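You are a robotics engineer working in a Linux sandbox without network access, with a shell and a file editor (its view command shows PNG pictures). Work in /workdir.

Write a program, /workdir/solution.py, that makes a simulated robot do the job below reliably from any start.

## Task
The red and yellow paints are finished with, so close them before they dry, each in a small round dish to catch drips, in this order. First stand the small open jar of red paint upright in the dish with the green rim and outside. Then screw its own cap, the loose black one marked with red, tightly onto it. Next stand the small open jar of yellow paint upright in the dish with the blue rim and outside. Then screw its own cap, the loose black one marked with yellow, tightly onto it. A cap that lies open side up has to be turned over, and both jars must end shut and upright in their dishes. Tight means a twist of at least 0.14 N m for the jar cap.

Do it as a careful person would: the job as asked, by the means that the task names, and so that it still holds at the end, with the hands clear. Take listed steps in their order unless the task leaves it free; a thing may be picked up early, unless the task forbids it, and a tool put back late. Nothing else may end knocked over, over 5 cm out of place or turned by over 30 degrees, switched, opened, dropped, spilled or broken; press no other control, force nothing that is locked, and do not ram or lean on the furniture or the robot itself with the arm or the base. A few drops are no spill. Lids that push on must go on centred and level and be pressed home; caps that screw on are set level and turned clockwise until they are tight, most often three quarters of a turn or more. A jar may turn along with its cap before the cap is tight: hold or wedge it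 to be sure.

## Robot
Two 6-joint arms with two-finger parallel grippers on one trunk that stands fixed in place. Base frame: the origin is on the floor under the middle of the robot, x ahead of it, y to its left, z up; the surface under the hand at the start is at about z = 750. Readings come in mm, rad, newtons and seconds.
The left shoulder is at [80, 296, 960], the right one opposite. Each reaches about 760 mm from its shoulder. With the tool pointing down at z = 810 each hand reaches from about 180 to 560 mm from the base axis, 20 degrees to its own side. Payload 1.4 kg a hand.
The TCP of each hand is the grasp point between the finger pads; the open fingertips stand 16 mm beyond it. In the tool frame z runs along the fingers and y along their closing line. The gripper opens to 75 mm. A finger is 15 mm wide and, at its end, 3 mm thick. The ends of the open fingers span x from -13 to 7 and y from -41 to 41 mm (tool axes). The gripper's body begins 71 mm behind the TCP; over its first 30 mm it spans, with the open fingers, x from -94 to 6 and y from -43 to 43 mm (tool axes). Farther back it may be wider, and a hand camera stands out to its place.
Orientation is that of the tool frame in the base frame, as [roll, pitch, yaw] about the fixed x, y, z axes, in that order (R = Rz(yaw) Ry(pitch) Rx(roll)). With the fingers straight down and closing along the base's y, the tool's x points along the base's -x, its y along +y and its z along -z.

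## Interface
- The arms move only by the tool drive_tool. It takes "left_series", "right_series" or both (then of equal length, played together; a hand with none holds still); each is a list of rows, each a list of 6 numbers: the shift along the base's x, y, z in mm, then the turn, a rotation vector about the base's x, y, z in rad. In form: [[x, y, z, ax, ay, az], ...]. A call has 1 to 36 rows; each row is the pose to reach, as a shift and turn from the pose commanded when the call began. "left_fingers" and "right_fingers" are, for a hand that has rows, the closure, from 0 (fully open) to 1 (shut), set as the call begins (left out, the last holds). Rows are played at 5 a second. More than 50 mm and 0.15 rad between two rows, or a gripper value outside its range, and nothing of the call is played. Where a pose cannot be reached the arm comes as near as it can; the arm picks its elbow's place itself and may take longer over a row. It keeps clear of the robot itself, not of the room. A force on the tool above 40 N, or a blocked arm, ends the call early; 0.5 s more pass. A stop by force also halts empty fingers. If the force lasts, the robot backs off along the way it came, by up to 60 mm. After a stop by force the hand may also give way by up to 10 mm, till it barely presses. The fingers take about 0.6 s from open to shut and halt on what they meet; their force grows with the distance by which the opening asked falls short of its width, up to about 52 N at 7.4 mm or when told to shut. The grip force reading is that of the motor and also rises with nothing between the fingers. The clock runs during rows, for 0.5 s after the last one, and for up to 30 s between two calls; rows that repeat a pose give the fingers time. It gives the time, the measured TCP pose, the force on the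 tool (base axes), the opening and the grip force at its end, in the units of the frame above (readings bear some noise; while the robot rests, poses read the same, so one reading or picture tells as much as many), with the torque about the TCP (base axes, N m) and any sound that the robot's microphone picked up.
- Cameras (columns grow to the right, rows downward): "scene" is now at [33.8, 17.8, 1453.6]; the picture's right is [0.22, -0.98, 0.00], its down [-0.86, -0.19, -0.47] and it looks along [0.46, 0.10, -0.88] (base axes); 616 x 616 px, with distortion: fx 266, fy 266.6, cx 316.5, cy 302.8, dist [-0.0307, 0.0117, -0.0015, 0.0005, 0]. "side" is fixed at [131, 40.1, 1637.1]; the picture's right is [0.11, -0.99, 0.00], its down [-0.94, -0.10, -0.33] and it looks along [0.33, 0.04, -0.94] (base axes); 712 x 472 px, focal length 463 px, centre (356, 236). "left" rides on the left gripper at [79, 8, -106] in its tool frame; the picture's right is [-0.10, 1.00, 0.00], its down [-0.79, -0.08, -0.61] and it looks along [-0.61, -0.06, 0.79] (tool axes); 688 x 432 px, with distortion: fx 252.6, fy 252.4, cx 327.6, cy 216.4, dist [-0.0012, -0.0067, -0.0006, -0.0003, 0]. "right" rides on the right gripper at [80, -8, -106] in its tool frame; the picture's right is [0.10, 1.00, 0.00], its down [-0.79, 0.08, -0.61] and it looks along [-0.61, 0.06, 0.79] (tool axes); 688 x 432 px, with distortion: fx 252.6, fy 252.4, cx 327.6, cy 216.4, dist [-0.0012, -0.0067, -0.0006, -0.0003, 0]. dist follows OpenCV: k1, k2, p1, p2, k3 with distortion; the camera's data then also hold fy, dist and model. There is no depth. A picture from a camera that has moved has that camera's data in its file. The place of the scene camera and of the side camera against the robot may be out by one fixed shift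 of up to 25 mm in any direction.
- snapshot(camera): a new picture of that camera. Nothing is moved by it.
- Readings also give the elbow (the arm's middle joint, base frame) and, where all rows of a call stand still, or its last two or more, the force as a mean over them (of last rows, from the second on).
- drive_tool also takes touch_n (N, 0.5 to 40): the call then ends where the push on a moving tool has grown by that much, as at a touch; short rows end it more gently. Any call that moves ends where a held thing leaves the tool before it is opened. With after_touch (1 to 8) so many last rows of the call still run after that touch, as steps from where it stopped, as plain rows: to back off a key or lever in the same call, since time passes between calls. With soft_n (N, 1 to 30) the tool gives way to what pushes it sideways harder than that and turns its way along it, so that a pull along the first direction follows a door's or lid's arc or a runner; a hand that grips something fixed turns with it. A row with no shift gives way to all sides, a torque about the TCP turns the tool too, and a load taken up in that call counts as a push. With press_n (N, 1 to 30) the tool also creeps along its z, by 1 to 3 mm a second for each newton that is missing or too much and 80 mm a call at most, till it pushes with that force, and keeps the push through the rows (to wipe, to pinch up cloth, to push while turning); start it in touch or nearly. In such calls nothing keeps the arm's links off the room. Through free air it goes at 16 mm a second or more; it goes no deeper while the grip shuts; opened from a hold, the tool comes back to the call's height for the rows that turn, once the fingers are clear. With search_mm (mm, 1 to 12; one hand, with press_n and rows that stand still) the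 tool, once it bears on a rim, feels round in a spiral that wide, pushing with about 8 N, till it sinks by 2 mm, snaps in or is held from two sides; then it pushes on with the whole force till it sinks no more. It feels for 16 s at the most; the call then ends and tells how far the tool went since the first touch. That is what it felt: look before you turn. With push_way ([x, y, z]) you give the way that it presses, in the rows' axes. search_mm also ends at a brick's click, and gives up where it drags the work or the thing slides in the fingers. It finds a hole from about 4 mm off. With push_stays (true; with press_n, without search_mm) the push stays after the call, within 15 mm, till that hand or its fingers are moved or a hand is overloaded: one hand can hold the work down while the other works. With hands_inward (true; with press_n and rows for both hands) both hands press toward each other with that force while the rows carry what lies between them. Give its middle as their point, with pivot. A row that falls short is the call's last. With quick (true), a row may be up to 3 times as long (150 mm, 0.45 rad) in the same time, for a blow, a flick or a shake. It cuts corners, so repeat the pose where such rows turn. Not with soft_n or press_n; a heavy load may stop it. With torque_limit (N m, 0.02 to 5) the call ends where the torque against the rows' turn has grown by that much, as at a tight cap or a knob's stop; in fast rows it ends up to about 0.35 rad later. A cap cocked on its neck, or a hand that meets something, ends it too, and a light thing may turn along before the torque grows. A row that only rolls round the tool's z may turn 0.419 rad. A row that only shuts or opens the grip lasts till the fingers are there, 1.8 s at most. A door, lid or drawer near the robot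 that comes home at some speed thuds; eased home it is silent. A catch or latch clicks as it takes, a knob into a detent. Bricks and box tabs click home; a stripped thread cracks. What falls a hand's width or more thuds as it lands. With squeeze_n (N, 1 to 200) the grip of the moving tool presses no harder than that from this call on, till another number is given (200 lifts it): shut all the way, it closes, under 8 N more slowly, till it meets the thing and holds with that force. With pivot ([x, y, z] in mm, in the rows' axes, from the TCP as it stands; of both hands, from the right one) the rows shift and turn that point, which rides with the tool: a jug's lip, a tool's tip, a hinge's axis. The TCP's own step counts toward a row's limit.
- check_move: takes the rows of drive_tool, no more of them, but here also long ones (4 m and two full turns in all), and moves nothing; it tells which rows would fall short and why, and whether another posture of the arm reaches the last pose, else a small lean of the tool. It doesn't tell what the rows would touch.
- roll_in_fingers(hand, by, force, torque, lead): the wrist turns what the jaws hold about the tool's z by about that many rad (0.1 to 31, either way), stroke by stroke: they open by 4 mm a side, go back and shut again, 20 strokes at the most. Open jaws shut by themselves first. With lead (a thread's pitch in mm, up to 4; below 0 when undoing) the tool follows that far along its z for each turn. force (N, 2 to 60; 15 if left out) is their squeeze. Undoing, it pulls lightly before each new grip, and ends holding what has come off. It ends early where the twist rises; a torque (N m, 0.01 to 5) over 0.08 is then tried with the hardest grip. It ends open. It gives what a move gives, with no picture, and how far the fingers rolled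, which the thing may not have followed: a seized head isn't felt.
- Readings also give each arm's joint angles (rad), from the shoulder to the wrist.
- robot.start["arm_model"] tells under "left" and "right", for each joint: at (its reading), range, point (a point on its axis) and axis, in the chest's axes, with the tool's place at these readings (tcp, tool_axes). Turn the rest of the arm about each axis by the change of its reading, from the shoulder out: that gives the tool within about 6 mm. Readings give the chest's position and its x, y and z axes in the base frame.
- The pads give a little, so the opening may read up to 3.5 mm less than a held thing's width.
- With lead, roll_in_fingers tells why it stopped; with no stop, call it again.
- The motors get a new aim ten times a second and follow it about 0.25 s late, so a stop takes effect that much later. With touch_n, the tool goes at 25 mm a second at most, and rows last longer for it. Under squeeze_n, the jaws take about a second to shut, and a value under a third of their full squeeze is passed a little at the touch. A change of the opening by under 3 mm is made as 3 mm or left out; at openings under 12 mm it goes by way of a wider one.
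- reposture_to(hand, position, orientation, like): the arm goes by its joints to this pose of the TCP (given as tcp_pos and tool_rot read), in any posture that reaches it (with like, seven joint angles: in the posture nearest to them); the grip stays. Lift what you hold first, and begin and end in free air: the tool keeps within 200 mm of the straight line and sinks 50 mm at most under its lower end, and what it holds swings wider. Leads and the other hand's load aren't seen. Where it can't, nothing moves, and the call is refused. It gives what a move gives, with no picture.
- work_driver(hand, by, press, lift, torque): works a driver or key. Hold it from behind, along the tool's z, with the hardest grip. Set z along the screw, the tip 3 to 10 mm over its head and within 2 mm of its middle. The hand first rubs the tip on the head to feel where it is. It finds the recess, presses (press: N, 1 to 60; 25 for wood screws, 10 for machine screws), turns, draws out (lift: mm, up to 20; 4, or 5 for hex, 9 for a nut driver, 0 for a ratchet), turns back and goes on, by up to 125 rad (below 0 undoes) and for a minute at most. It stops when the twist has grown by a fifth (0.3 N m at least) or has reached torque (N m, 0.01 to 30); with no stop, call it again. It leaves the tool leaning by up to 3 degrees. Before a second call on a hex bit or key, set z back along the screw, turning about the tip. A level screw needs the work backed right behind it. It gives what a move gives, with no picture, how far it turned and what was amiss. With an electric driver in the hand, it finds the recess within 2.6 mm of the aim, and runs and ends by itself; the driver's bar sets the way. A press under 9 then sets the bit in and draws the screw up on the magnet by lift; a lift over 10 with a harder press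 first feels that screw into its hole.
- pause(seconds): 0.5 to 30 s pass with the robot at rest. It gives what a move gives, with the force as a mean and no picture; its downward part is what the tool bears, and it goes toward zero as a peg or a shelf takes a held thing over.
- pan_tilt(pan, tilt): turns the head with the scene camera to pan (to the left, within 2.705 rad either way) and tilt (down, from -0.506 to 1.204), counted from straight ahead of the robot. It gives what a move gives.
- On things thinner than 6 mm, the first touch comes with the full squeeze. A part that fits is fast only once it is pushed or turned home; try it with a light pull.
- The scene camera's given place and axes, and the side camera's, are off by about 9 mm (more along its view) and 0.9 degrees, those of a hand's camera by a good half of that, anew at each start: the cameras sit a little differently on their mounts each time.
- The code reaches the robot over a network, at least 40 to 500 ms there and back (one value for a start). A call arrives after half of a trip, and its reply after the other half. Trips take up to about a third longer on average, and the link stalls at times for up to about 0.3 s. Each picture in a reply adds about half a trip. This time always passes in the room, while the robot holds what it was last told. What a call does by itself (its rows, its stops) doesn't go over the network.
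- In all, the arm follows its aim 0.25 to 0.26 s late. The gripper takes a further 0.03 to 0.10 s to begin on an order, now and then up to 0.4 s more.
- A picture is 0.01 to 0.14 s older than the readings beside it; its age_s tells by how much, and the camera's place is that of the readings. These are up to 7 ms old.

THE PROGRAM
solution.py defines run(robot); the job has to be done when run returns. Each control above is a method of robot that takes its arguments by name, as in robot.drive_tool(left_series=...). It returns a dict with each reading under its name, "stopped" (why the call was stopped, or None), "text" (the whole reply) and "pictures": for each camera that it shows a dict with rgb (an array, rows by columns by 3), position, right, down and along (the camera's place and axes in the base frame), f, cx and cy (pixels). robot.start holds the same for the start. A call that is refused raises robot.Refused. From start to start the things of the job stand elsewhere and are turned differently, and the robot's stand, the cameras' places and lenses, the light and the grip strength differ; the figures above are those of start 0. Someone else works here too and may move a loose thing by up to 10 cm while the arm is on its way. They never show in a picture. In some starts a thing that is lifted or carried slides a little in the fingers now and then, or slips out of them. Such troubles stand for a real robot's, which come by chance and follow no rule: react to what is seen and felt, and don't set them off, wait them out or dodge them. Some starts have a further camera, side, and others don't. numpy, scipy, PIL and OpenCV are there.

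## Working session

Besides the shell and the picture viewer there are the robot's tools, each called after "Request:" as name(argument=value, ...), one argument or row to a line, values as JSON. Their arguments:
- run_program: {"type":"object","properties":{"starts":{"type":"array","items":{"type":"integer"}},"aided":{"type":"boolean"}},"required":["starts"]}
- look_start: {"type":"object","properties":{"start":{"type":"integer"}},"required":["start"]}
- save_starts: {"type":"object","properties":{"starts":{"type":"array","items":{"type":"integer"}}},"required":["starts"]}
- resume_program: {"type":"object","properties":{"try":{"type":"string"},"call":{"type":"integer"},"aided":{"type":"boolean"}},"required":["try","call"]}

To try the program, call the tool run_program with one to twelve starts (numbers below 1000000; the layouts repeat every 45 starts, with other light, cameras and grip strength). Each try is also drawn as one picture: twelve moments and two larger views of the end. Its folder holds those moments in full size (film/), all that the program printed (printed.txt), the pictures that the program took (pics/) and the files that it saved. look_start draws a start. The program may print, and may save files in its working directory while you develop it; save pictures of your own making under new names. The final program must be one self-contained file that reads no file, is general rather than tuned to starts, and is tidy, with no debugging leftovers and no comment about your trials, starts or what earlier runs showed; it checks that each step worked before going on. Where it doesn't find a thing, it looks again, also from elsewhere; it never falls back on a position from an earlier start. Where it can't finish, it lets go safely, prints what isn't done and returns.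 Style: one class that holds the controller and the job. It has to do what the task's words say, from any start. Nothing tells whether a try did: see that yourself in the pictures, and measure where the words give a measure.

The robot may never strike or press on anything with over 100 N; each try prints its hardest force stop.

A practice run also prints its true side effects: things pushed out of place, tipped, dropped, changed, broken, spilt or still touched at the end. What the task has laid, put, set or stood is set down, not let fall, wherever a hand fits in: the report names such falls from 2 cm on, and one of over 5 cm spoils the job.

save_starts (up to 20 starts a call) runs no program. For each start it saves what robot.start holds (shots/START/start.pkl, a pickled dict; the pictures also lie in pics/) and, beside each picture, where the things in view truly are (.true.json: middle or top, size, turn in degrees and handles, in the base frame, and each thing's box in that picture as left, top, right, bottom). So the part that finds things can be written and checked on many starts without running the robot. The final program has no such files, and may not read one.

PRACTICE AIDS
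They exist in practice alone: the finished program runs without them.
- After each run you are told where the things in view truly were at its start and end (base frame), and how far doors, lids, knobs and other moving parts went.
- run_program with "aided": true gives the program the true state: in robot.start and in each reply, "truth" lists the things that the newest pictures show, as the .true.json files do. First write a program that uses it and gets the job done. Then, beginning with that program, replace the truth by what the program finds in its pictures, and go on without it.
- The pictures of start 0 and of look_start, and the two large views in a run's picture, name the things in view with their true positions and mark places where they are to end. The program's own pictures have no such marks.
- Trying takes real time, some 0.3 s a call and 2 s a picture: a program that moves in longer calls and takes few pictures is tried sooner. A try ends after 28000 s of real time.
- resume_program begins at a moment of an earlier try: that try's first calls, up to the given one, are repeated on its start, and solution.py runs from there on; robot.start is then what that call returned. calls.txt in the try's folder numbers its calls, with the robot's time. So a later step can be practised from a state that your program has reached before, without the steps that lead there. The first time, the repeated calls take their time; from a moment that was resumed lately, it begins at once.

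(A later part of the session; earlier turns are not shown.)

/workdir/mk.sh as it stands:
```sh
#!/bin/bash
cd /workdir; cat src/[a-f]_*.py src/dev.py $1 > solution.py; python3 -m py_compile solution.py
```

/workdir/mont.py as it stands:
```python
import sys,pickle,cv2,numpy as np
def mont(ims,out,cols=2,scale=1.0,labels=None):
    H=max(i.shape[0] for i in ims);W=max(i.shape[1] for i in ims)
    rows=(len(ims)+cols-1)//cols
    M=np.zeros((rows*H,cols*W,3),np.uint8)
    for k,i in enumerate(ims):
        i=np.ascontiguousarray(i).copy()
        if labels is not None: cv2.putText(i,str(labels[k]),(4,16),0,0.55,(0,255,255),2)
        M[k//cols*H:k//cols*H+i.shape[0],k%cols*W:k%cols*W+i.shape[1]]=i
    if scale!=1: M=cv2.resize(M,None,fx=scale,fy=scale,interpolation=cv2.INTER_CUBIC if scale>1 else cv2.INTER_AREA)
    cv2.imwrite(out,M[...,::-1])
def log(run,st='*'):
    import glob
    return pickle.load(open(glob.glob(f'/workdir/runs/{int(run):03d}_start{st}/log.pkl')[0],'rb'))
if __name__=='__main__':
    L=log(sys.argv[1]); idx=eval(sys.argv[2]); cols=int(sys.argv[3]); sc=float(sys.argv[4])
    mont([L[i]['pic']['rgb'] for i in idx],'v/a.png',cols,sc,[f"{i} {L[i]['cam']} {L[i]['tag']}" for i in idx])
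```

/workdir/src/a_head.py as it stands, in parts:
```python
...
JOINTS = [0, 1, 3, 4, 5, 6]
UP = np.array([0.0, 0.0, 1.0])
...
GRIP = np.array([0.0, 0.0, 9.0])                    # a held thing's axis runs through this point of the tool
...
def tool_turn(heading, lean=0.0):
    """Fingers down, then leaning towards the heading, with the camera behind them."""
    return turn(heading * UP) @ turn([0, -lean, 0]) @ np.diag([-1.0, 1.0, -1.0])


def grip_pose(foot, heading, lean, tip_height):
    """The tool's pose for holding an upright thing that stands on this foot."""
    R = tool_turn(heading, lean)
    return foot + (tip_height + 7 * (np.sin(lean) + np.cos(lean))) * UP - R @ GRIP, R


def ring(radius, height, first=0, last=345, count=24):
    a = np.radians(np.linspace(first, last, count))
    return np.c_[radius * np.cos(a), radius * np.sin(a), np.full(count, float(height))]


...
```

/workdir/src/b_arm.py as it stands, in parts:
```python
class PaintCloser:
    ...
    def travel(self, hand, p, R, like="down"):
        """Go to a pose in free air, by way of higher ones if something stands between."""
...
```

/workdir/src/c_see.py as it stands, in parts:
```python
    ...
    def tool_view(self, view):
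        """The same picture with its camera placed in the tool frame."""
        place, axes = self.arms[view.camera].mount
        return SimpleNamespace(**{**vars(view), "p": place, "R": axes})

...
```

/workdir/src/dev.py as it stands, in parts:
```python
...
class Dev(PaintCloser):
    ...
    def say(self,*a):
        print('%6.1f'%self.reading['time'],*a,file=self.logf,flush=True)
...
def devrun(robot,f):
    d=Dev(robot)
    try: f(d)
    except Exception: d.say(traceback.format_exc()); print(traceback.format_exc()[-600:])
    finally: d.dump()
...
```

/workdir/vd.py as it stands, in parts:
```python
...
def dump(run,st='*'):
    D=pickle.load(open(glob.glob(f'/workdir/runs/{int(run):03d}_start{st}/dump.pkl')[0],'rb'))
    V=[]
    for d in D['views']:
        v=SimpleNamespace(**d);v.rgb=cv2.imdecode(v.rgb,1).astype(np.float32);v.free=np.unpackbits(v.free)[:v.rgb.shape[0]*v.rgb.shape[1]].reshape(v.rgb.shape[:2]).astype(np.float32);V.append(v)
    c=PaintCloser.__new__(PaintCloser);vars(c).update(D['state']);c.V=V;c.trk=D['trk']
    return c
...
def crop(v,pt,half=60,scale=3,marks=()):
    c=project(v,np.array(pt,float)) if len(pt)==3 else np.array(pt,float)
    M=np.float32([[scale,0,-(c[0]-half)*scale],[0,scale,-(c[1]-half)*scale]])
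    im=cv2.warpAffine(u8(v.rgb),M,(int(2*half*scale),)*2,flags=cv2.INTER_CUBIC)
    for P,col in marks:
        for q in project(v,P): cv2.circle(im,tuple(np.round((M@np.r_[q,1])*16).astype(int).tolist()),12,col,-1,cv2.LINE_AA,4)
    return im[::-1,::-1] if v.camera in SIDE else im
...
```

View /workdir/v/a.png

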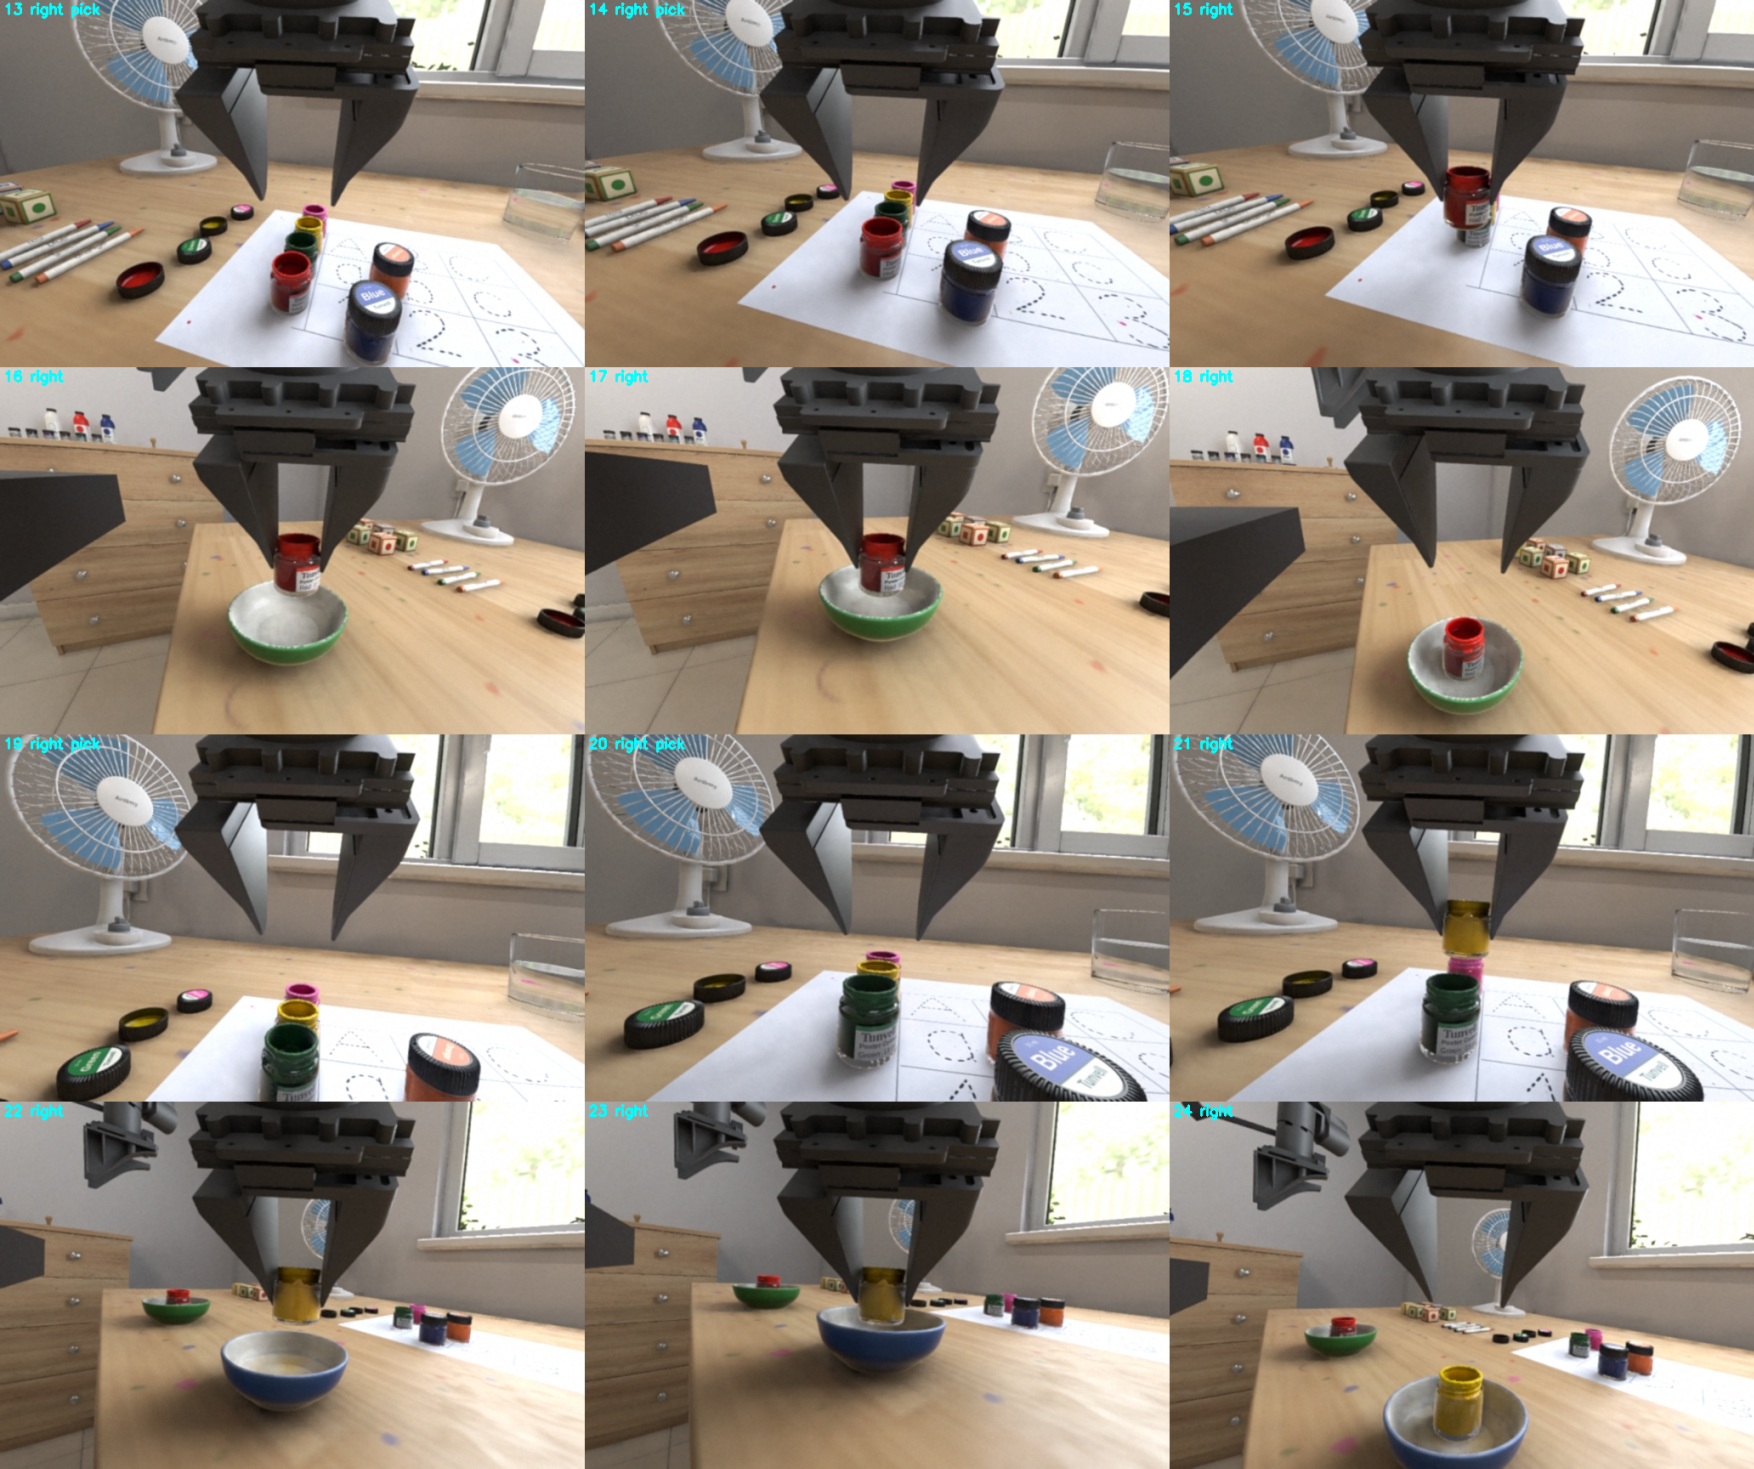

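```bash
cd /workdir && cat > /tmp/a.py <<'E'
from vd import *
c=dump(9,0)
for e in c.trk:
    if 100<e['t']<125 or 150<e['t']<175: print(round(e['t'],1),e['tag'],e['pose'][0],(e['aim']-e['q'])*1000,e['F'],e['w'])
ims=[]
for k,lean in((15,35),(17,35),(21,50),(23,50)):
    v=c.V[k];own=c.tool_view(v);p,R=grip_pose(np.zeros(3),0,np.radians(lean),11)
    P=np.vstack([ring(14.2,36),ring(16,0),ring(16,26)]);P=(P-p)@R
    ims.append(crop(own,GRIP,60,4,[(P,(0,255,255))]))
for k,f in((18,[330.82,179.62,759.16]),(24,[346.79,-47.13,758.16])):
    v=c.V[k];D=c.things['dish','green' if k==18 else 'blue']
    ims.append(crop(v,np.array(f)+18*UP,80,3,[(np.vstack([ring(14.2,36),ring(16,0)])+f,(0,255,255)),(ring(42,30,count=48)+D,(255,0,255))]))
mont(ims,'v/a.png',3,1)
E
./py /tmp/a.py
```

```text
100.9 pick [585.21 -27.66 779.02] [ -1.    14.74   9.5  -11.48   3.02  -2.95] [0.0, -0.2, 1.7] 45.9
103.3 grip [586.52 -27.28 778.31] [-0.8  17.49 -3.66 10.16  2.09 -1.8 ] [3.6, 2.3, 1.3] 30.4
106.0  [582.97 -30.17 819.59] [ -0.25 -23.23 -10.66   1.13   0.27  -1.98] [-1.2, 0.4, -2.7] 30.4
111.6  [329.77 173.72 827.18] [  1.45   9.95  -5.92  -1.08 -10.77  -4.91] [1.2, 1.0, 0.0] 30.4
113.7  [326.82 171.86 806.46] [  4.4    9.24  12.05 -19.37  -3.83  -1.69] [1.4, 0.3, 1.1] 30.4
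116.1 lower [325.12 173.56 787.7 ] [  3.31   9.54  11.87 -20.1    6.95   6.51] [1.2, 0.6, 2.2] 30.4
117.3 lower [326.81 173.59 787.7 ] [ -0.31  10.11   7.7  -10.4    7.46   5.87] [0.2, 0.2, 1.5] 30.4
119.4 lower [328.32 175.39 787.4 ] [ 0.62 30.37  6.01 -5.58  6.59  3.13] [0.5, -1.1, 4.8] 30.4
120.4 let_go [328.53 175.8  788.48] [ 0.04  2.2  -0.79  1.62  0.56  1.37] [1.7, 3.9, 1.1] 30.4
121.8 grip [327.74 174.03 786.05] [ 0.54  1.85 -9.36  6.48  0.87  1.28] [1.8, 3.1, 0.2] 46.5
124.2 let_go [327.93 175.74 858.29] [ -0.26 -19.74  -7.05   6.11   0.21   2.23] [0.9, -1.0, -2.4] 46.5
151.0 pick [649.37 -26.6  775.39] [-0.02 12.15  4.8   3.48 -0.28  0.61] [-2.4, -1.2, 1.2] 46.5
153.4 grip [649.37 -26.71 775.29] [ 0.14 12.25  4.16  4.05 -0.16  0.71] [-1.2, -0.5, 1.7] 30.7
156.0  [646.9  -28.28 821.01] [  1.05 -24.38  -9.27   0.68   0.91   2.2 ] [-0.6, -1.2, -3.2] 30.7
161.4  [335.05 -60.86 827.49] [  5.28  -8.59   3.67 -17.55  -4.54  -2.39] [3.1, 3.3, -1.8] 30.7
163.8  [331.7  -58.08 801.89] [ 1.55  6.47 -1.69 -7.89  0.82  2.25] [-1.2, -2.1, 3.7] 30.7
166.2 lower [333.07 -58.33 783.76] [  2.46   6.88  -3.16 -12.94   3.65   2.28] [-0.8, -0.6, 1.1] 30.7
167.4 lower [335.08 -58.03 784.43] [  5.38   4.21  -8.64 -11.21   6.34   3.37] [-1.7, -2.3, 1.3] 30.7
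169.4 lower [340.97 -51.85 783.12] [ 2.7  13.5   1.14 19.57  6.97  3.3 ] [-1.7, -0.8, 4.7] 30.7
170.4 let_go [341.38 -51.96 783.61] [-0.47  1.45  0.05 -0.22 -3.27 -0.41] [0.3, -0.4, 1.4] 30.7
171.9 grip [341.18 -51.66 783.61] [-0.36  1.4   0.36 -0.59 -0.57  0.82] [-0.4, -0.8, 1.2] 45.6
174.3 let_go [343.35 -50.95 853.83] [  1.67 -14.98  -5.66  10.02  -1.07   1.88] [0.5, 0.7, -4.2] 45.6
```

View /workdir/v/a.png

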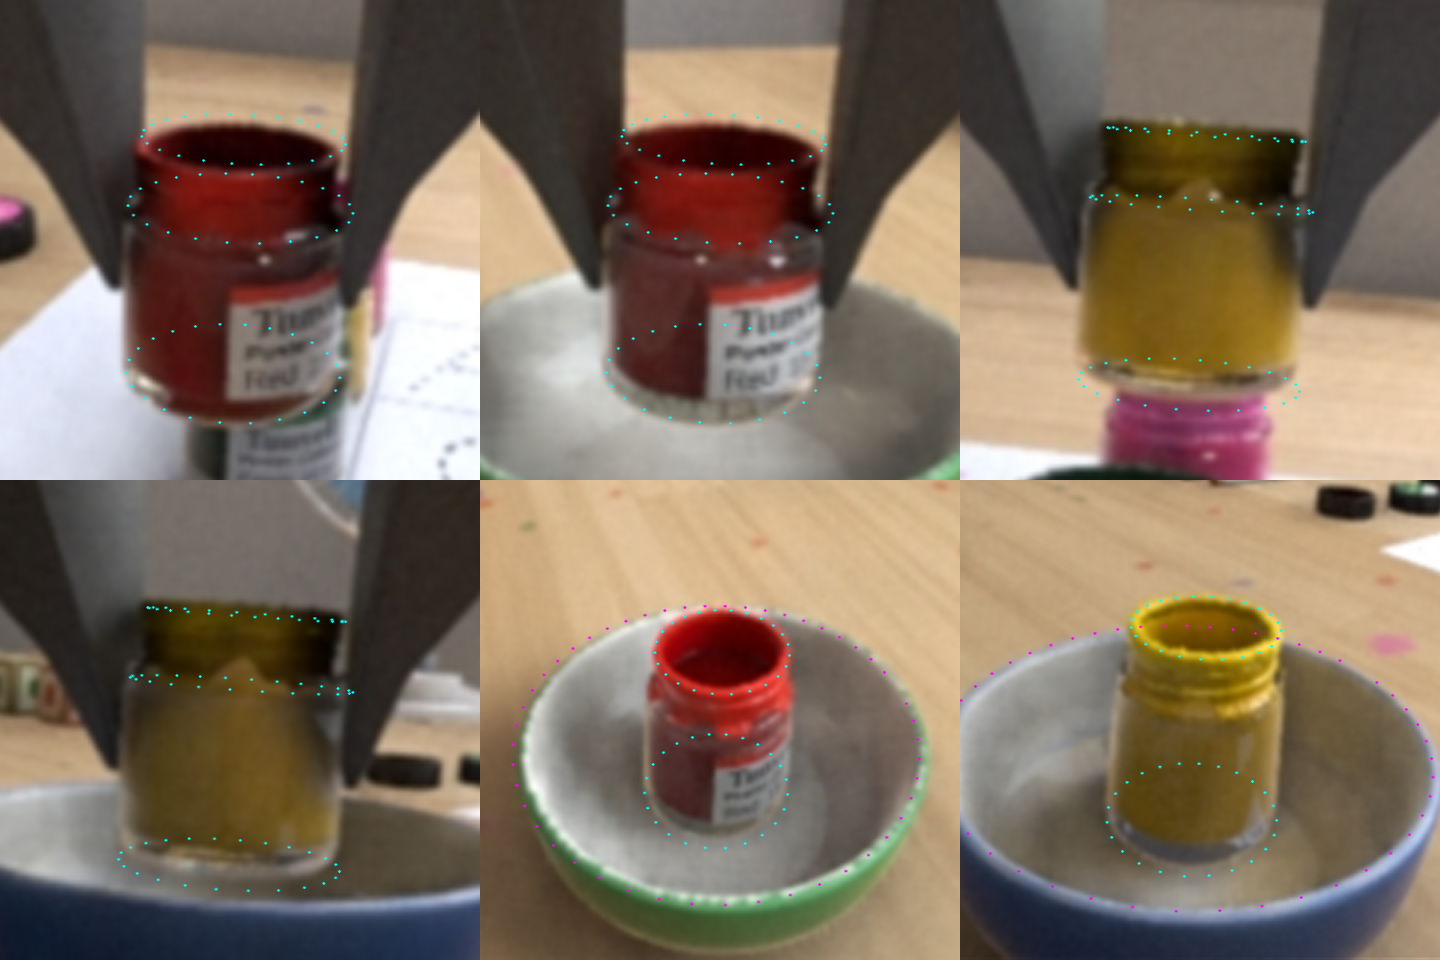

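```bash
cd /workdir && cat > /tmp/a.py <<'E'
from vd import *
np.set_printoptions(precision=1,suppress=True,linewidth=200,formatter={'float':lambda x:'%6.1f'%x})
c=dump(9,0)
p=None
for e in c.trk:
    if p is not None and (88<e['t']<101 or 132<e['t']<151): print('%5.1f'%e['t'],e['pose'][0],'daim',(e['aim']-p['aim'])*1000,'dq',(e['q']-p['q'])*1000,'lag',(e['aim']-e['q'])*1000)
    p=e
print(e['q'])
E
./py /tmp/a.py; tail -n 12 runs/009_start0/calls.txt | cut -c1-400
```

```text
 88.8 [ 586.2  -29.0  851.3] daim [   0.0    0.0    0.0    0.0    0.0    0.0] dq [   0.5    1.6   -4.2    1.9    1.1    1.1] lag [   3.9   18.7  -12.5   -4.0    4.3    4.8]
 91.2 [ 584.1  -27.9  816.2] daim [   4.6   29.0   88.5  -97.1    3.9    8.8] dq [   6.2   32.5   74.3  -98.3    4.6    7.2] lag [   2.2   15.1    1.7   -2.8    3.6    6.3]
 92.4 [ 589.2  -29.0  823.1] daim [ -12.3  -25.3  -21.2    0.0    0.0    0.0] dq [  -5.4   -1.3  -19.4    6.8    2.0    3.1] lag [  -4.7   -8.8   -0.1   -9.6    1.6    3.2]
 93.7 [ 586.6  -26.4  820.9] daim [  10.1   -3.8   18.5   -0.7   -9.6    0.0] dq [   4.9   -1.0    9.4   -5.8   -2.7    4.4] lag [   0.5  -11.6    9.0   -4.5   -5.2   -1.1]
 94.9 [ 583.9  -31.1  813.5] daim [  -6.9   -2.8    7.2   -1.6    0.0  -12.1] dq [  -4.8    1.2   21.6   -7.2   -2.8  -10.3] lag [  -1.6  -15.5   -5.3    1.1   -2.4   -2.9]
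 96.3 [ 585.0  -26.7  820.3] daim [   5.2   -3.9   -9.1   10.0    0.0   12.4] dq [   4.3   -3.0  -18.4   11.7   -2.9    6.8] lag [  -0.7  -16.4    3.9   -0.6    0.5    2.7]
 97.3 [ 587.0  -28.7  821.0] daim [  -2.1    0.0   -5.2   -4.5    7.8   -9.2] dq [  -1.5   -0.4    0.8   -5.3   10.4   -1.9] lag [  -1.3  -16.0   -2.0    0.2   -2.1   -4.5]
 98.3 [ 585.9  -28.2  820.9] daim [   0.0    0.0    3.3    0.0   -8.8    0.0] dq [  -0.1   -0.2   -1.1    4.9   -6.8   -2.0] lag [  -1.2  -15.8    2.4   -4.7   -4.2   -2.6]
100.9 [ 585.2  -27.7  779.0] daim [   0.0   87.9   62.2 -115.8    4.3    0.0] dq [  -0.2   57.4   55.1 -109.0   -3.0    0.4] lag [  -1.0   14.7    9.5  -11.5    3.0   -3.0]
132.7 [ 649.6  -25.3  850.0] daim [   0.0    0.0    0.0    0.0    0.0    0.0] dq [  -0.4   -2.7    6.6   -6.3   -1.0   -0.4] lag [  -5.9    9.1    6.7   -8.1    1.3    3.6]
135.0 [ 652.0  -29.3  822.8] daim [  -7.7   29.1   66.1  -95.0   -8.4    0.0] dq [  -9.6   22.3   67.5  -97.5   -1.0    1.1] lag [  -4.0   15.9    5.3   -5.6   -6.1    2.5]
136.2 [ 647.0  -27.7  811.0] daim [   9.7    9.5   -0.8    4.3   -2.3    0.0] dq [   5.0   17.2   -1.3   10.4   -3.2    1.8] lag [   0.7    8.2    5.8  -11.6   -5.2    0.7]
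137.7 [ 649.4  -29.2  812.9] daim [  -7.3  -35.6   -5.2    0.4    0.0    0.0] dq [  -5.1   -2.7    2.2   -8.9   -6.1   -2.9] lag [  -1.5  -24.7   -1.5   -2.2    0.9    3.6]
138.9 [ 651.9  -26.4  821.4] daim [   4.7   -5.0   -7.4   -0.4    6.4    0.0] dq [   3.6   -4.6  -16.0    5.7    7.9    2.5] lag [  -0.4  -25.1    7.0   -8.3   -0.7    1.0]
140.1 [ 651.1  -28.5  821.1] daim [  -2.2    0.0    6.9    3.8    0.0    0.0] dq [  -2.5   -7.5   15.3   -6.1   -1.6   -0.4] lag [  -0.2  -17.5   -1.5    1.5    0.9    1.5]
141.3 [ 650.7  -27.2  819.0] daim [   1.2   32.9    1.7   -3.9    0.0    0.0] dq [   2.5    5.4   -2.7   -1.2    1.5   -0.5] lag [  -1.5   10.0    3.0   -1.1   -0.6    2.0]
143.9 [ 650.4  -27.2  780.0] daim [   2.2   70.8   25.9  -94.8    0.4    0.0] dq [   0.6   67.6   22.5  -85.8   -0.1    0.3] lag [   0.2   13.2    6.3  -10.1   -0.1    1.6]
145.1 [ 650.6  -26.2  778.4] daim [   1.7    3.3    7.7  -11.6    0.0    0.0] dq [   1.1    4.0    0.4   -7.5    0.2    1.1] lag [   0.7   12.4   13.6  -14.2   -0.3    0.5]
146.1 [ 648.9  -27.1  773.9] daim [   0.0    0.0    7.2   -4.1    0.0    0.0] dq [   0.6    0.9   14.9  -12.0    2.1    0.3] lag [   0.1   11.5    6.0   -6.3   -2.4    0.3]
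147.3 [ 648.0  -28.8  774.2] daim [   0.0  -38.3  -10.6   13.0    0.0    0.0] dq [  -2.4   -2.6   -1.6   12.9   -3.3   -1.0] lag [   2.5  -24.1   -3.0   -6.2    0.9    1.2]
148.6 [ 651.7  -25.9  781.3] daim [   0.6    0.0   -5.9   -5.2    0.0    0.0] dq [   1.3   -6.1   -3.9  -12.5    0.5   -0.7] lag [   1.7  -18.0   -5.0    1.1    0.4    1.9]
149.8 [ 652.0  -24.5  780.6] daim [   1.0   37.5   -2.0    0.3    0.0    0.0] dq [   2.1    5.6   -7.3    0.1    2.0    0.8] lag [   0.7   13.9    0.2    1.3   -1.6    1.1]
[  -0.4   -0.2    2.0    1.3    1.5   -0.5]
78 161.5 s snapshot
79 163.8 s drive_tool
80 163.9 s snapshot
81 166.2 s drive_tool
82 167.4 s drive_tool
83 169.4 s drive_tool
84 170.4 s drive_tool
85 171.9 s drive_tool
86 174.3 s drive_tool
87 174.4 s snapshot
88 176.2 s drive_tool
89 180.7 s drive_tool
```

```bash
cd /workdir && cat > t3.py <<'E'
def run(robot):
    def f(d):
        h='left';A=d.arms[h]
        d.travel(h,np.array([380,120,850.]),tool_turn(-0.4))
        P=np.array(A.aim_pose[0]);q0=A.aim.copy()
        def st(tag,r):
            d.say('%-8s'%tag,'cmd',P-A.aim_pose[0],'err',np.array(r[h+'_tcp_pos'])-P,'q',(np.array(r[h+'_joint angles'])[JOINTS]-q0)*1000,r[h+'_contact_force'])
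        st('start',d.reading)
        for k in range(5): st('pause',robot.pause(seconds=0.5))
        for k in range(6): st('zero',robot.drive_tool(left_series=[[0]*6]))
        for k in range(3): st('zero10',robot.drive_tool(left_series=[[0]*6]*10))
        for ax in(2,0,1):
            for s in[1]*10+[-1]*16:
                v=np.zeros(6);v[ax]=s*1.5;P=P+v[:3]
                st('step%d'%ax,robot.drive_tool(left_series=[v.tolist()]))
            for k in range(2): st('pause',robot.pause(seconds=1))
    devrun(robot,f)
E
./mk.sh t3.py
```

```text
(no output)
```

Request:
run_program(
  starts=[0],
)

```text
start 0: the program ran to its end; ended at 94 s after 99 calls; force stops 0; side effects: none; picture: runs/010_start0/film.png
truly, at the start (base frame, mm): 
truly, at the end (base frame, mm):
```

```bash
cd /workdir && cut -c1-170 runs/010_start0/dev.txt
```

```text
   2.6 start    cmd [0. 0. 0.] err [0.81 3.11 3.08] q [ -5.71 -11.1    5.82   1.69   7.16   4.43] [-1.3, 2.0, 1.0]
   2.6 pause    cmd [0. 0. 0.] err [0.81 3.11 3.08] q [ -5.71 -11.1    5.82   1.69   7.16   4.43] [-1.5, 2.4, 0.6]
   2.6 pause    cmd [0. 0. 0.] err [0.81 3.01 2.98] q [ -5.71 -11.1    5.82   1.69   7.16   4.43] [-1.8, -0.1, 0.8]
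   2.6 pause    cmd [0. 0. 0.] err [0.71 3.01 2.98] q [ -5.71 -11.1    5.82   1.69   7.16   4.43] [-1.1, 0.8, -0.1]
   2.6 pause    cmd [0. 0. 0.] err [0.71 3.01 2.98] q [ -3.71 -11.1    5.82   1.69   7.16   4.43] [-1.3, 0.3, 0.0]
   2.6 pause    cmd [0. 0. 0.] err [0.71 2.91 2.98] q [ -3.71 -11.1    3.82   1.69   7.16   4.43] [-0.8, 0.7, 1.4]
   2.6 zero     cmd [0. 0. 0.] err [0.71 2.91 2.88] q [ -3.71 -11.1    3.82   1.69   7.16   4.43] [-1.2, 0.1, 0.9]
   2.6 zero     cmd [0. 0. 0.] err [0.61 2.91 2.88] q [ -3.71 -11.1    3.82   1.69   7.16   4.43] [-1.9, 1.1, 1.1]
   2.6 zero     cmd [0. 0. 0.] err [0.61 2.91 2.88] q [ -3.71 -11.1    3.82   1.69   7.16   4.43] [-1.5, 1.1, 0.6]
   2.6 zero     cmd [0. 0. 0.] err [0.61 2.81 2.88] q [ -3.71 -11.1    3.82   1.69   7.16   4.43] [-2.2, 0.6, 0.7]
   2.6 zero     cmd [0. 0. 0.] err [0.61 2.81 2.88] q [ -3.71 -11.1    3.82   1.69   7.16   4.43] [-1.6, 1.3, 0.4]
   2.6 zero     cmd [0. 0. 0.] err [0.61 2.81 2.78] q [ -3.71 -11.1    3.82   1.69   7.16   4.43] [-1.8, 1.5, 1.6]
   2.6 zero10   cmd [0. 0. 0.] err [0.51 2.71 2.78] q [ -3.71 -11.1    3.82   1.69   7.16   4.43] [-1.3, 1.7, 0.2]
   2.6 zero10   cmd [0. 0. 0.] err [0.51 2.61 2.68] q [ -3.71 -11.1    3.82   1.69   7.16   4.43] [-1.2, 0.9, 1.2]
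   2.6 zero10   cmd [0. 0. 0.] err [0.41 2.61 2.68] q [ -3.71 -11.1    3.82   1.69   7.16   4.43] [-1.4, 0.9, 0.5]
   2.6 step2    cmd [0.  0.  1.5] err [-0.29  2.61  1.38] q [-1.71 -9.1   3.82  5.69  7.16  4.43] [-6.8, 4.1, -0.6]
   2.6 step2    cmd [0. 0. 3.] err [0.31 2.01 0.88] q [-1.71 -9.1  -1.18 10.69  7.16  4.43] [-6.6, 3.9, -1.6]
   2.6 step2    cmd [0.  0.  4.5] err [-0.09  1.81  0.08] q [-0.71 -9.1  -5.18 14.69  7.16  4.43] [-3.4, 2.0, 0.5]
   2.6 step2    cmd [0. 0. 6.] err [0.21 1.61 0.08] q [ -0.71  -9.1  -10.18  19.69   7.16   4.43] [-2.0, 1.8, 0.3]
   2.6 step2    cmd [0.  0.  7.5] err [-0.39  1.71 -0.92] q [ -0.71  -9.1  -12.18  26.69   7.16   4.43] [-6.4, 3.6, -1.4]
   2.6 step2    cmd [0. 0. 9.] err [-0.29  1.91 -1.42] q [ -0.71  -9.1  -13.18  29.69   7.16   4.43] [-2.1, 1.9, -1.1]
   2.6 step2    cmd [ 0.   0.  10.5] err [ 0.01  1.71 -1.82] q [ -0.71  -9.1  -19.18  35.69   7.16   4.43] [-2.8, 2.2, -1.6]
   2.6 step2    cmd [ 0.  0. 12.] err [-0.39  2.11 -2.92] q [ -0.71  -9.1  -20.18  40.69   7.16   4.43] [-1.8, 1.3, -0.3]
   2.6 step2    cmd [ 0.   0.  13.5] err [-1.39  2.51 -3.92] q [ -0.71 -11.1  -20.18  43.69   7.16   4.43] [-2.1, 2.3, -1.9]
   2.6 step2    cmd [ 0.  0. 15.] err [-1.39  2.81 -4.12] q [ -1.71 -11.1  -27.18  50.69   7.16   4.43] [-1.4, 0.8, -1.6]
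   2.6 step2    cmd [ 0.   0.  13.5] err [-1.09  2.91 -2.62] q [ -1.71 -11.1  -26.18  50.69   7.16   3.43] [2.6, -0.8, -0.4]
   2.6 step2    cmd [ 0.  0. 12.] err [-0.99  2.41 -1.32] q [ -0.71  -9.1  -26.18  48.69   7.16   4.43] [0.0, 0.9, -0.6]
   2.6 step2    cmd [ 0.   0.  10.5] err [ 0.51  1.11 -0.12] q [ -0.71 -11.1  -26.18  40.69   7.16   4.43] [1.4, 0.5, -0.5]
   2.6 step2    cmd [0. 0. 9.] err [1.41 0.61 0.88] q [ -0.71  -9.1  -26.18  36.69   7.16   4.43] [0.3, -0.6, 0.7]
   2.6 step2    cmd [0.  0.  7.5] err [2.31 0.41 2.28] q [ -0.71 -11.1  -26.18  31.69   7.16   4.43] [3.6, -2.1, 1.1]
   2.6 step2    cmd [0. 0. 6.] err [2.71 0.31 3.28] q [ -0.71  -9.1  -24.18  28.69   7.16   4.43] [1.4, -0.4, 1.5]
   2.6 step2    cmd [0.  0.  4.5] err [2.21 0.11 3.48] q [ -0.71  -9.1  -19.18  22.69   7.16   4.43] [-0.1, 0.7, 0.9]
   2.6 step2    cmd [0. 0. 3.] err [1.81 0.31 3.18] q [ -0.71  -9.1  -12.18  14.69   7.16   4.43] [1.5, 0.1, 1.7]
   2.6 step2    cmd [0.  0.  1.5] err [2.71 0.41 4.38] q [ -0.71  -9.1  -12.18  12.69   7.16   4.43] [-0.1, 1.1, 1.2]
   2.6 step2    cmd [0. 0. 0.] err [3.01 0.31 4.68] q [ -1.71  -7.1  -10.18   7.69   7.16   4.43] [-0.6, 0.6, 2.2]
   2.6 step2    cmd [ 0.   0.  -1.5] err [ 2.91 -0.29  4.28] q [-0.71 -4.1  -8.18  1.69  7.16  4.43] [-0.2, -0.5, 1.0]
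   2.6 step2    cmd [ 0.  0. -3.] err [ 2.41 -0.09  3.88] q [-0.71 -0.1  -5.18 -1.31  7.16  4.43] [-2.7, 2.3, 1.0]
   2.6 step2    cmd [ 0.   0.  -4.5] err [ 3.01 -0.19  4.28] q [-0.71  0.9  -5.18 -6.31  7.16  4.43] [-0.3, 0.0, 1.8]
   2.6 step2    cmd [ 0.  0. -6.] err [ 2.81 -0.09  4.28] q [ -0.71   4.9   -1.18 -10.31   7.16   4.43] [0.3, 0.0, 1.5]
   2.6 step2    cmd [ 0.   0.  -7.5] err [ 2.41 -0.19  4.98] q [  1.29   4.9    1.82 -13.31   7.16   4.43] [0.8, -0.8, 3.2]
   2.6 step2    cmd [ 0.  0. -9.] err [2.11 0.31 4.98] q [ -0.71   4.9    7.82 -19.31   7.16   4.43] [-0.3, 0.4, 0.9]
   2.6 pause    cmd [ 0.  0. -9.] err [2.11 0.31 4.98] q [ -0.71   4.9    7.82 -19.31   7.16   4.43] [-1.6, 0.7, 2.0]
   2.6 pause    cmd [ 0.  0. -9.] err [2.01 0.41 4.88] q [ -0.71   4.9    7.82 -19.31   7.16   4.43] [-0.1, -0.4, 1.4]
   2.6 step0    cmd [ 1.5  0.  -9. ] err [0.51 0.71 3.78] q [ -0.71   7.9    7.82 -19.31   7.16   4.43] [-1.0, 0.9, 0.5]
   2.6 step0    cmd [ 3.  0. -9.] err [-1.29  1.21  2.68] q [ -1.71  11.9    5.82 -17.31   7.16   4.43] [-1.5, 1.5, 0.7]
   2.6 step0    cmd [ 4.5  0.  -9. ] err [-1.69  0.91  1.28] q [ -1.71  18.9    0.82 -17.31   7.16   3.43] [-4.2, 1.4, 1.0]
   2.6 step0    cmd [ 6.  0. -9.] err [-1.09  0.61  1.38] q [ -3.71  23.9   -8.18 -17.31   7.16   1.43] [-4.4, 1.8, 0.7]
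   2.6 step0    cmd [ 7.5  0.  -9. ] err [-1.19 -0.19  1.48] q [ -3.71  28.9  -17.18 -13.31   7.16   1.43] [-4.0, 2.8, -1.0]
   2.6 step0    cmd [ 9.  0. -9.] err [-1.49 -0.39  1.18] q [ -5.71  32.9  -24.18 -12.31   7.16  -1.57] [-4.3, 1.5, 0.1]
   2.6 step0    cmd [10.5  0.  -9. ] err [-2.09 -0.79  0.98] q [ -5.71  35.9  -29.18 -10.31   7.16  -1.57] [-4.0, 2.2, 0.3]
   2.6 step0    cmd [12.  0. -9.] err [-1.19  0.01  1.48] q [ -8.71  42.9  -43.18  -3.31   7.16  -5.57] [-6.2, 2.4, -1.0]
   2.6 step0    cmd [13.5  0.  -9. ] err [-1.39 -0.59  1.38] q [-10.71  46.9  -48.18  -1.31   7.16  -7.57] [-5.5, 2.0, 0.0]
   2.6 step0    cmd [15.  0. -9.] err [-0.59 -0.59  1.48] q [-12.71  53.9  -60.18   1.69   7.16  -8.57] [-4.4, 2.0, 0.0]
   2.6 step0    cmd [13.5  0.  -9. ] err [ 0.81 -0.79  1.48] q [-10.71  53.9  -59.18   1.69   7.16  -8.57] [-1.1, 0.1, 0.2]
   2.6 step0    cmd [12.  0. -9.] err [ 2.11 -0.89  1.48] q [-10.71  53.9  -59.18   1.69   7.16  -8.57] [0.7, -0.5, -0.3]
   2.6 step0    cmd [10.5  0.  -9. ] err [ 1.11 -0.49 -0.02] q [ -8.71  51.9  -50.18  -1.31   7.16  -7.57] [5.1, -2.2, 0.3]
   2.6 step0    cmd [ 9.  0. -9.] err [ 1.41  0.61 -1.02] q [ -8.71  51.9  -45.18  -1.31   7.16  -8.57] [4.0, -2.0, 0.6]
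   2.6 step0    cmd [ 7.5  0.  -9. ] err [ 0.11  1.21 -3.32] q [ -8.71  51.9  -31.18  -6.31   5.16  -8.57] [4.0, -2.9, 0.3]
   2.6 step0    cmd [ 6.  0. -9.] err [-0.09  1.51 -3.12] q [ -7.71  46.9  -22.18 -10.31   5.16  -7.57] [7.4, -3.6, -1.0]
   2.6 step0    cmd [ 4.5  0.  -9. ] err [ 0.21  2.11 -3.62] q [ -7.71  40.9  -13.18 -15.31   5.16  -7.57] [6.8, -2.4, -0.5]
   2.6 step0    cmd [ 3.  0. -9.] err [ 0.61  2.71 -2.92] q [ -7.71  35.9   -6.18 -17.31   5.16  -7.57] [4.7, -1.1, -0.7]
   2.6 step0    cmd [ 1.5  0.  -9. ] err [ 0.11  3.41 -3.72] q [ -5.71  30.9    5.82 -22.31   5.16  -7.57] [5.1, -2.5, -0.4]
   2.6 step0    cmd [ 0.  0. -9.] err [ 0.81  3.01 -3.72] q [ -3.71  26.9    8.82 -24.31   5.16  -5.57] [4.5, -1.9, -1.4]
   2.6 step0    cmd [-1.5  0.  -9. ] err [ 0.01  3.31 -4.12] q [ -3.71  21.9   21.82 -31.31   5.16  -5.57] [3.5, -0.3, -0.8]
   2.6 step0    cmd [-3.  0. -9.] err [ 1.21  3.01 -3.72] q [ -1.71  18.9   24.82 -31.31   5.16  -3.57] [4.3, -1.3, -0.7]
   2.6 step0    cmd [-4.5  0.  -9. ] err [ 0.71  2.41 -3.52] q [  1.29  13.9   33.82 -34.31   5.16  -0.57] [7.7, -2.9, -0.8]
   2.6 step0    cmd [-6.  0. -9.] err [ 1.51  2.91 -4.32] q [  3.29  11.9   38.82 -38.31   5.16  -0.57] [3.7, -1.5, -0.8]
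   2.6 step0    cmd [-7.5  0.  -9. ] err [ 0.91  2.71 -3.42] q [  5.29   2.9   48.82 -40.31   5.16   3.43] [4.5, -1.1, -1.0]
   2.6 step0    cmd [-9.  0. -9.] err [ 0.71  2.01 -3.82] q [  8.29   0.9   54.82 -43.31   5.16   6.43] [4.4, -1.5, -0.9]
   2.6 pause    cmd [-9.  0. -9.] err [ 0.61  2.01 -3.82] q [ 10.29   0.9   54.82 -43.31   5.16   6.43] [4.7, -1.3, -0.8]
   2.6 pause    cmd [-9.  0. -9.] err [ 0.51  1.91 -3.82] q [ 10.29   0.9   55.82 -43.31   5.16   6.43] [3.8, -1.5, -1.3]
   2.6 step1    cmd [-9.   1.5 -9. ] err [-0.39  1.61 -4.42] q [  8.29  -2.1   62.82 -47.31   5.16   4.43] [4.1, -2.2, -2.4]
   2.6 step1    cmd [-9.  3. -9.] err [-0.19  0.61 -4.12] q [  6.29  -4.1   64.82 -47.31   5.16   4.43] [4.9, -2.4, 0.4]
   2.6 step1    cmd [-9.   4.5 -9. ] err [-0.99  0.01 -3.82] q [  5.29  -9.1   69.82 -48.31   5.16   4.43] [2.8, -3.3, -0.4]
   2.6 step1    cmd [-9.  6. -9.] err [-1.09 -0.99 -2.72] q [  3.29 -13.1   73.82 -50.31   5.16   4.43] [3.9, -2.3, -0.1]
   2.6 step1    cmd [-9.   7.5 -9. ] err [-1.69 -1.29 -3.22] q [  1.29 -14.1   80.82 -52.31   5.16   3.43] [4.9, -4.7, -1.1]
   2.6 step1    cmd [-9.  9. -9.] err [-1.09 -0.79 -3.42] q [ -3.71 -18.1   83.82 -55.31   5.16  -0.57] [3.9, -2.8, 0.3]
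   2.6 step1    cmd [-9.  10.5 -9. ] err [-1.49 -1.29 -3.52] q [ -5.71 -18.1   87.82 -55.31   5.16  -3.57] [3.6, -2.3, -0.6]
   2.6 step1    cmd [-9. 12. -9.] err [-0.79 -0.39 -3.72] q [-10.71 -20.1   90.82 -57.31   5.16  -7.57] [4.0, -2.6, -0.7]
   2.6 step1    cmd [-9.  13.5 -9. ] err [-1.39 -0.19 -3.82] q [-14.71 -25.1   97.82 -60.31   5.16 -12.57] [3.5, -2.6, -0.3]
   2.6 step1    cmd [-9. 15. -9.] err [-0.59  0.51 -3.22] q [-19.71 -27.1   99.82 -60.31   5.16 -17.57] [3.6, -2.3, -1.4]
   2.6 step1    cmd [-9.  13.5 -9. ] err [-0.79  1.51 -3.32] q [-17.71 -27.1   99.82 -62.31   5.16 -17.57] [2.0, -1.8, 0.1]
   2.6 step1    cmd [-9. 12. -9.] err [-1.29  2.11 -3.32] q [-15.71 -27.1   99.82 -60.31   5.16 -17.57] [0.6, -0.9, -1.1]
   2.6 step1    cmd [-9.  10.5 -9. ] err [-1.49  3.11 -2.82] q [-14.71 -27.1   97.82 -59.31   5.16 -15.57] [-1.4, 1.5, -0.8]
   2.6 step1    cmd [-9.  9. -9.] err [-1.29  2.81 -2.42] q [-10.71 -27.1   96.82 -59.31   5.16 -12.57] [-1.5, 2.3, -0.7]
   2.6 step1    cmd [-9.   7.5 -9. ] err [-1.49  3.41 -2.02] q [ -8.71 -27.1   92.82 -57.31   5.16 -10.57] [-1.6, 1.2, -1.3]
   2.6 step1    cmd [-9.  6. -9.] err [-1.29  3.51 -1.62] q [ -5.71 -27.1   90.82 -57.31   5.16  -8.57] [-2.5, 2.0, -1.5]
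   2.6 step1    cmd [-9.   4.5 -9. ] err [-0.19  3.61 -1.02] q [ -3.71 -27.1   87.82 -57.31   5.16  -5.57] [-3.2, 2.4, -0.6]
   2.6 step1    cmd [-9.  3. -9.] err [ 0.21  2.81 -0.02] q [  1.29 -27.1   82.82 -57.31   5.16  -1.57] [-2.6, 2.5, -0.3]
   2.6 step1    cmd [-9.   1.5 -9. ] err [0.71 2.71 0.48] q [  3.29 -25.1   78.82 -57.31   5.16   1.43] [-3.7, 2.6, -0.8]
   2.6 step1    cmd [-9.  0. -9.] err [0.31 2.51 0.68] q [  8.29 -25.1   75.82 -53.31   5.16   4.43] [-3.4, 3.3, -0.4]
   2.6 step1    cmd [-9.  -1.5 -9. ] err [0.31 2.51 1.28] q [ 12.29 -23.1   69.82 -52.31   5.16   8.43] [-2.1, 2.7, 1.4]
   2.6 step1    cmd [-9. -3. -9.] err [0.81 2.71 1.78] q [ 13.29 -20.1   61.82 -47.31   5.16  10.43] [-3.8, 2.5, 0.2]
   2.6 step1    cmd [-9.  -4.5 -9. ] err [0.41 2.81 1.48] q [ 17.29 -18.1   59.82 -47.31   5.16  13.43] [-3.6, 2.2, 0.3]
   2.6 step1    cmd [-9. -6. -9.] err [1.01 3.01 1.28] q [ 19.29 -13.1   52.82 -45.31   5.16  17.43] [-3.9, 3.2, -0.4]
   2.6 step1    cmd [-9.  -7.5 -9. ] err [1.11 2.71 1.28] q [ 22.29  -9.1   45.82 -41.31   5.16  20.43] [-3.6, 2.8, 0.1]
   2.6 step1    cmd [-9. -9. -9.] err [1.51 2.41 1.28] q [ 26.29  -4.1   38.82 -38.31   5.16  24.43] [-6.4, 3.9, 0.4]
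   2.6 pause    cmd [-9. -9. -9.] err [1.61 2.31 1.38] q [ 27.29  -4.1   38.82 -38.31   5.16  24.43] [-3.2, 2.3, 0.1]
   2.6 pause    cmd [-9. -9. -9.] err [1.61 2.21 1.38] q [ 27.29  -4.1   38.82 -38.31   5.16  24.43] [-3.5, 1.9, -0.6]
```

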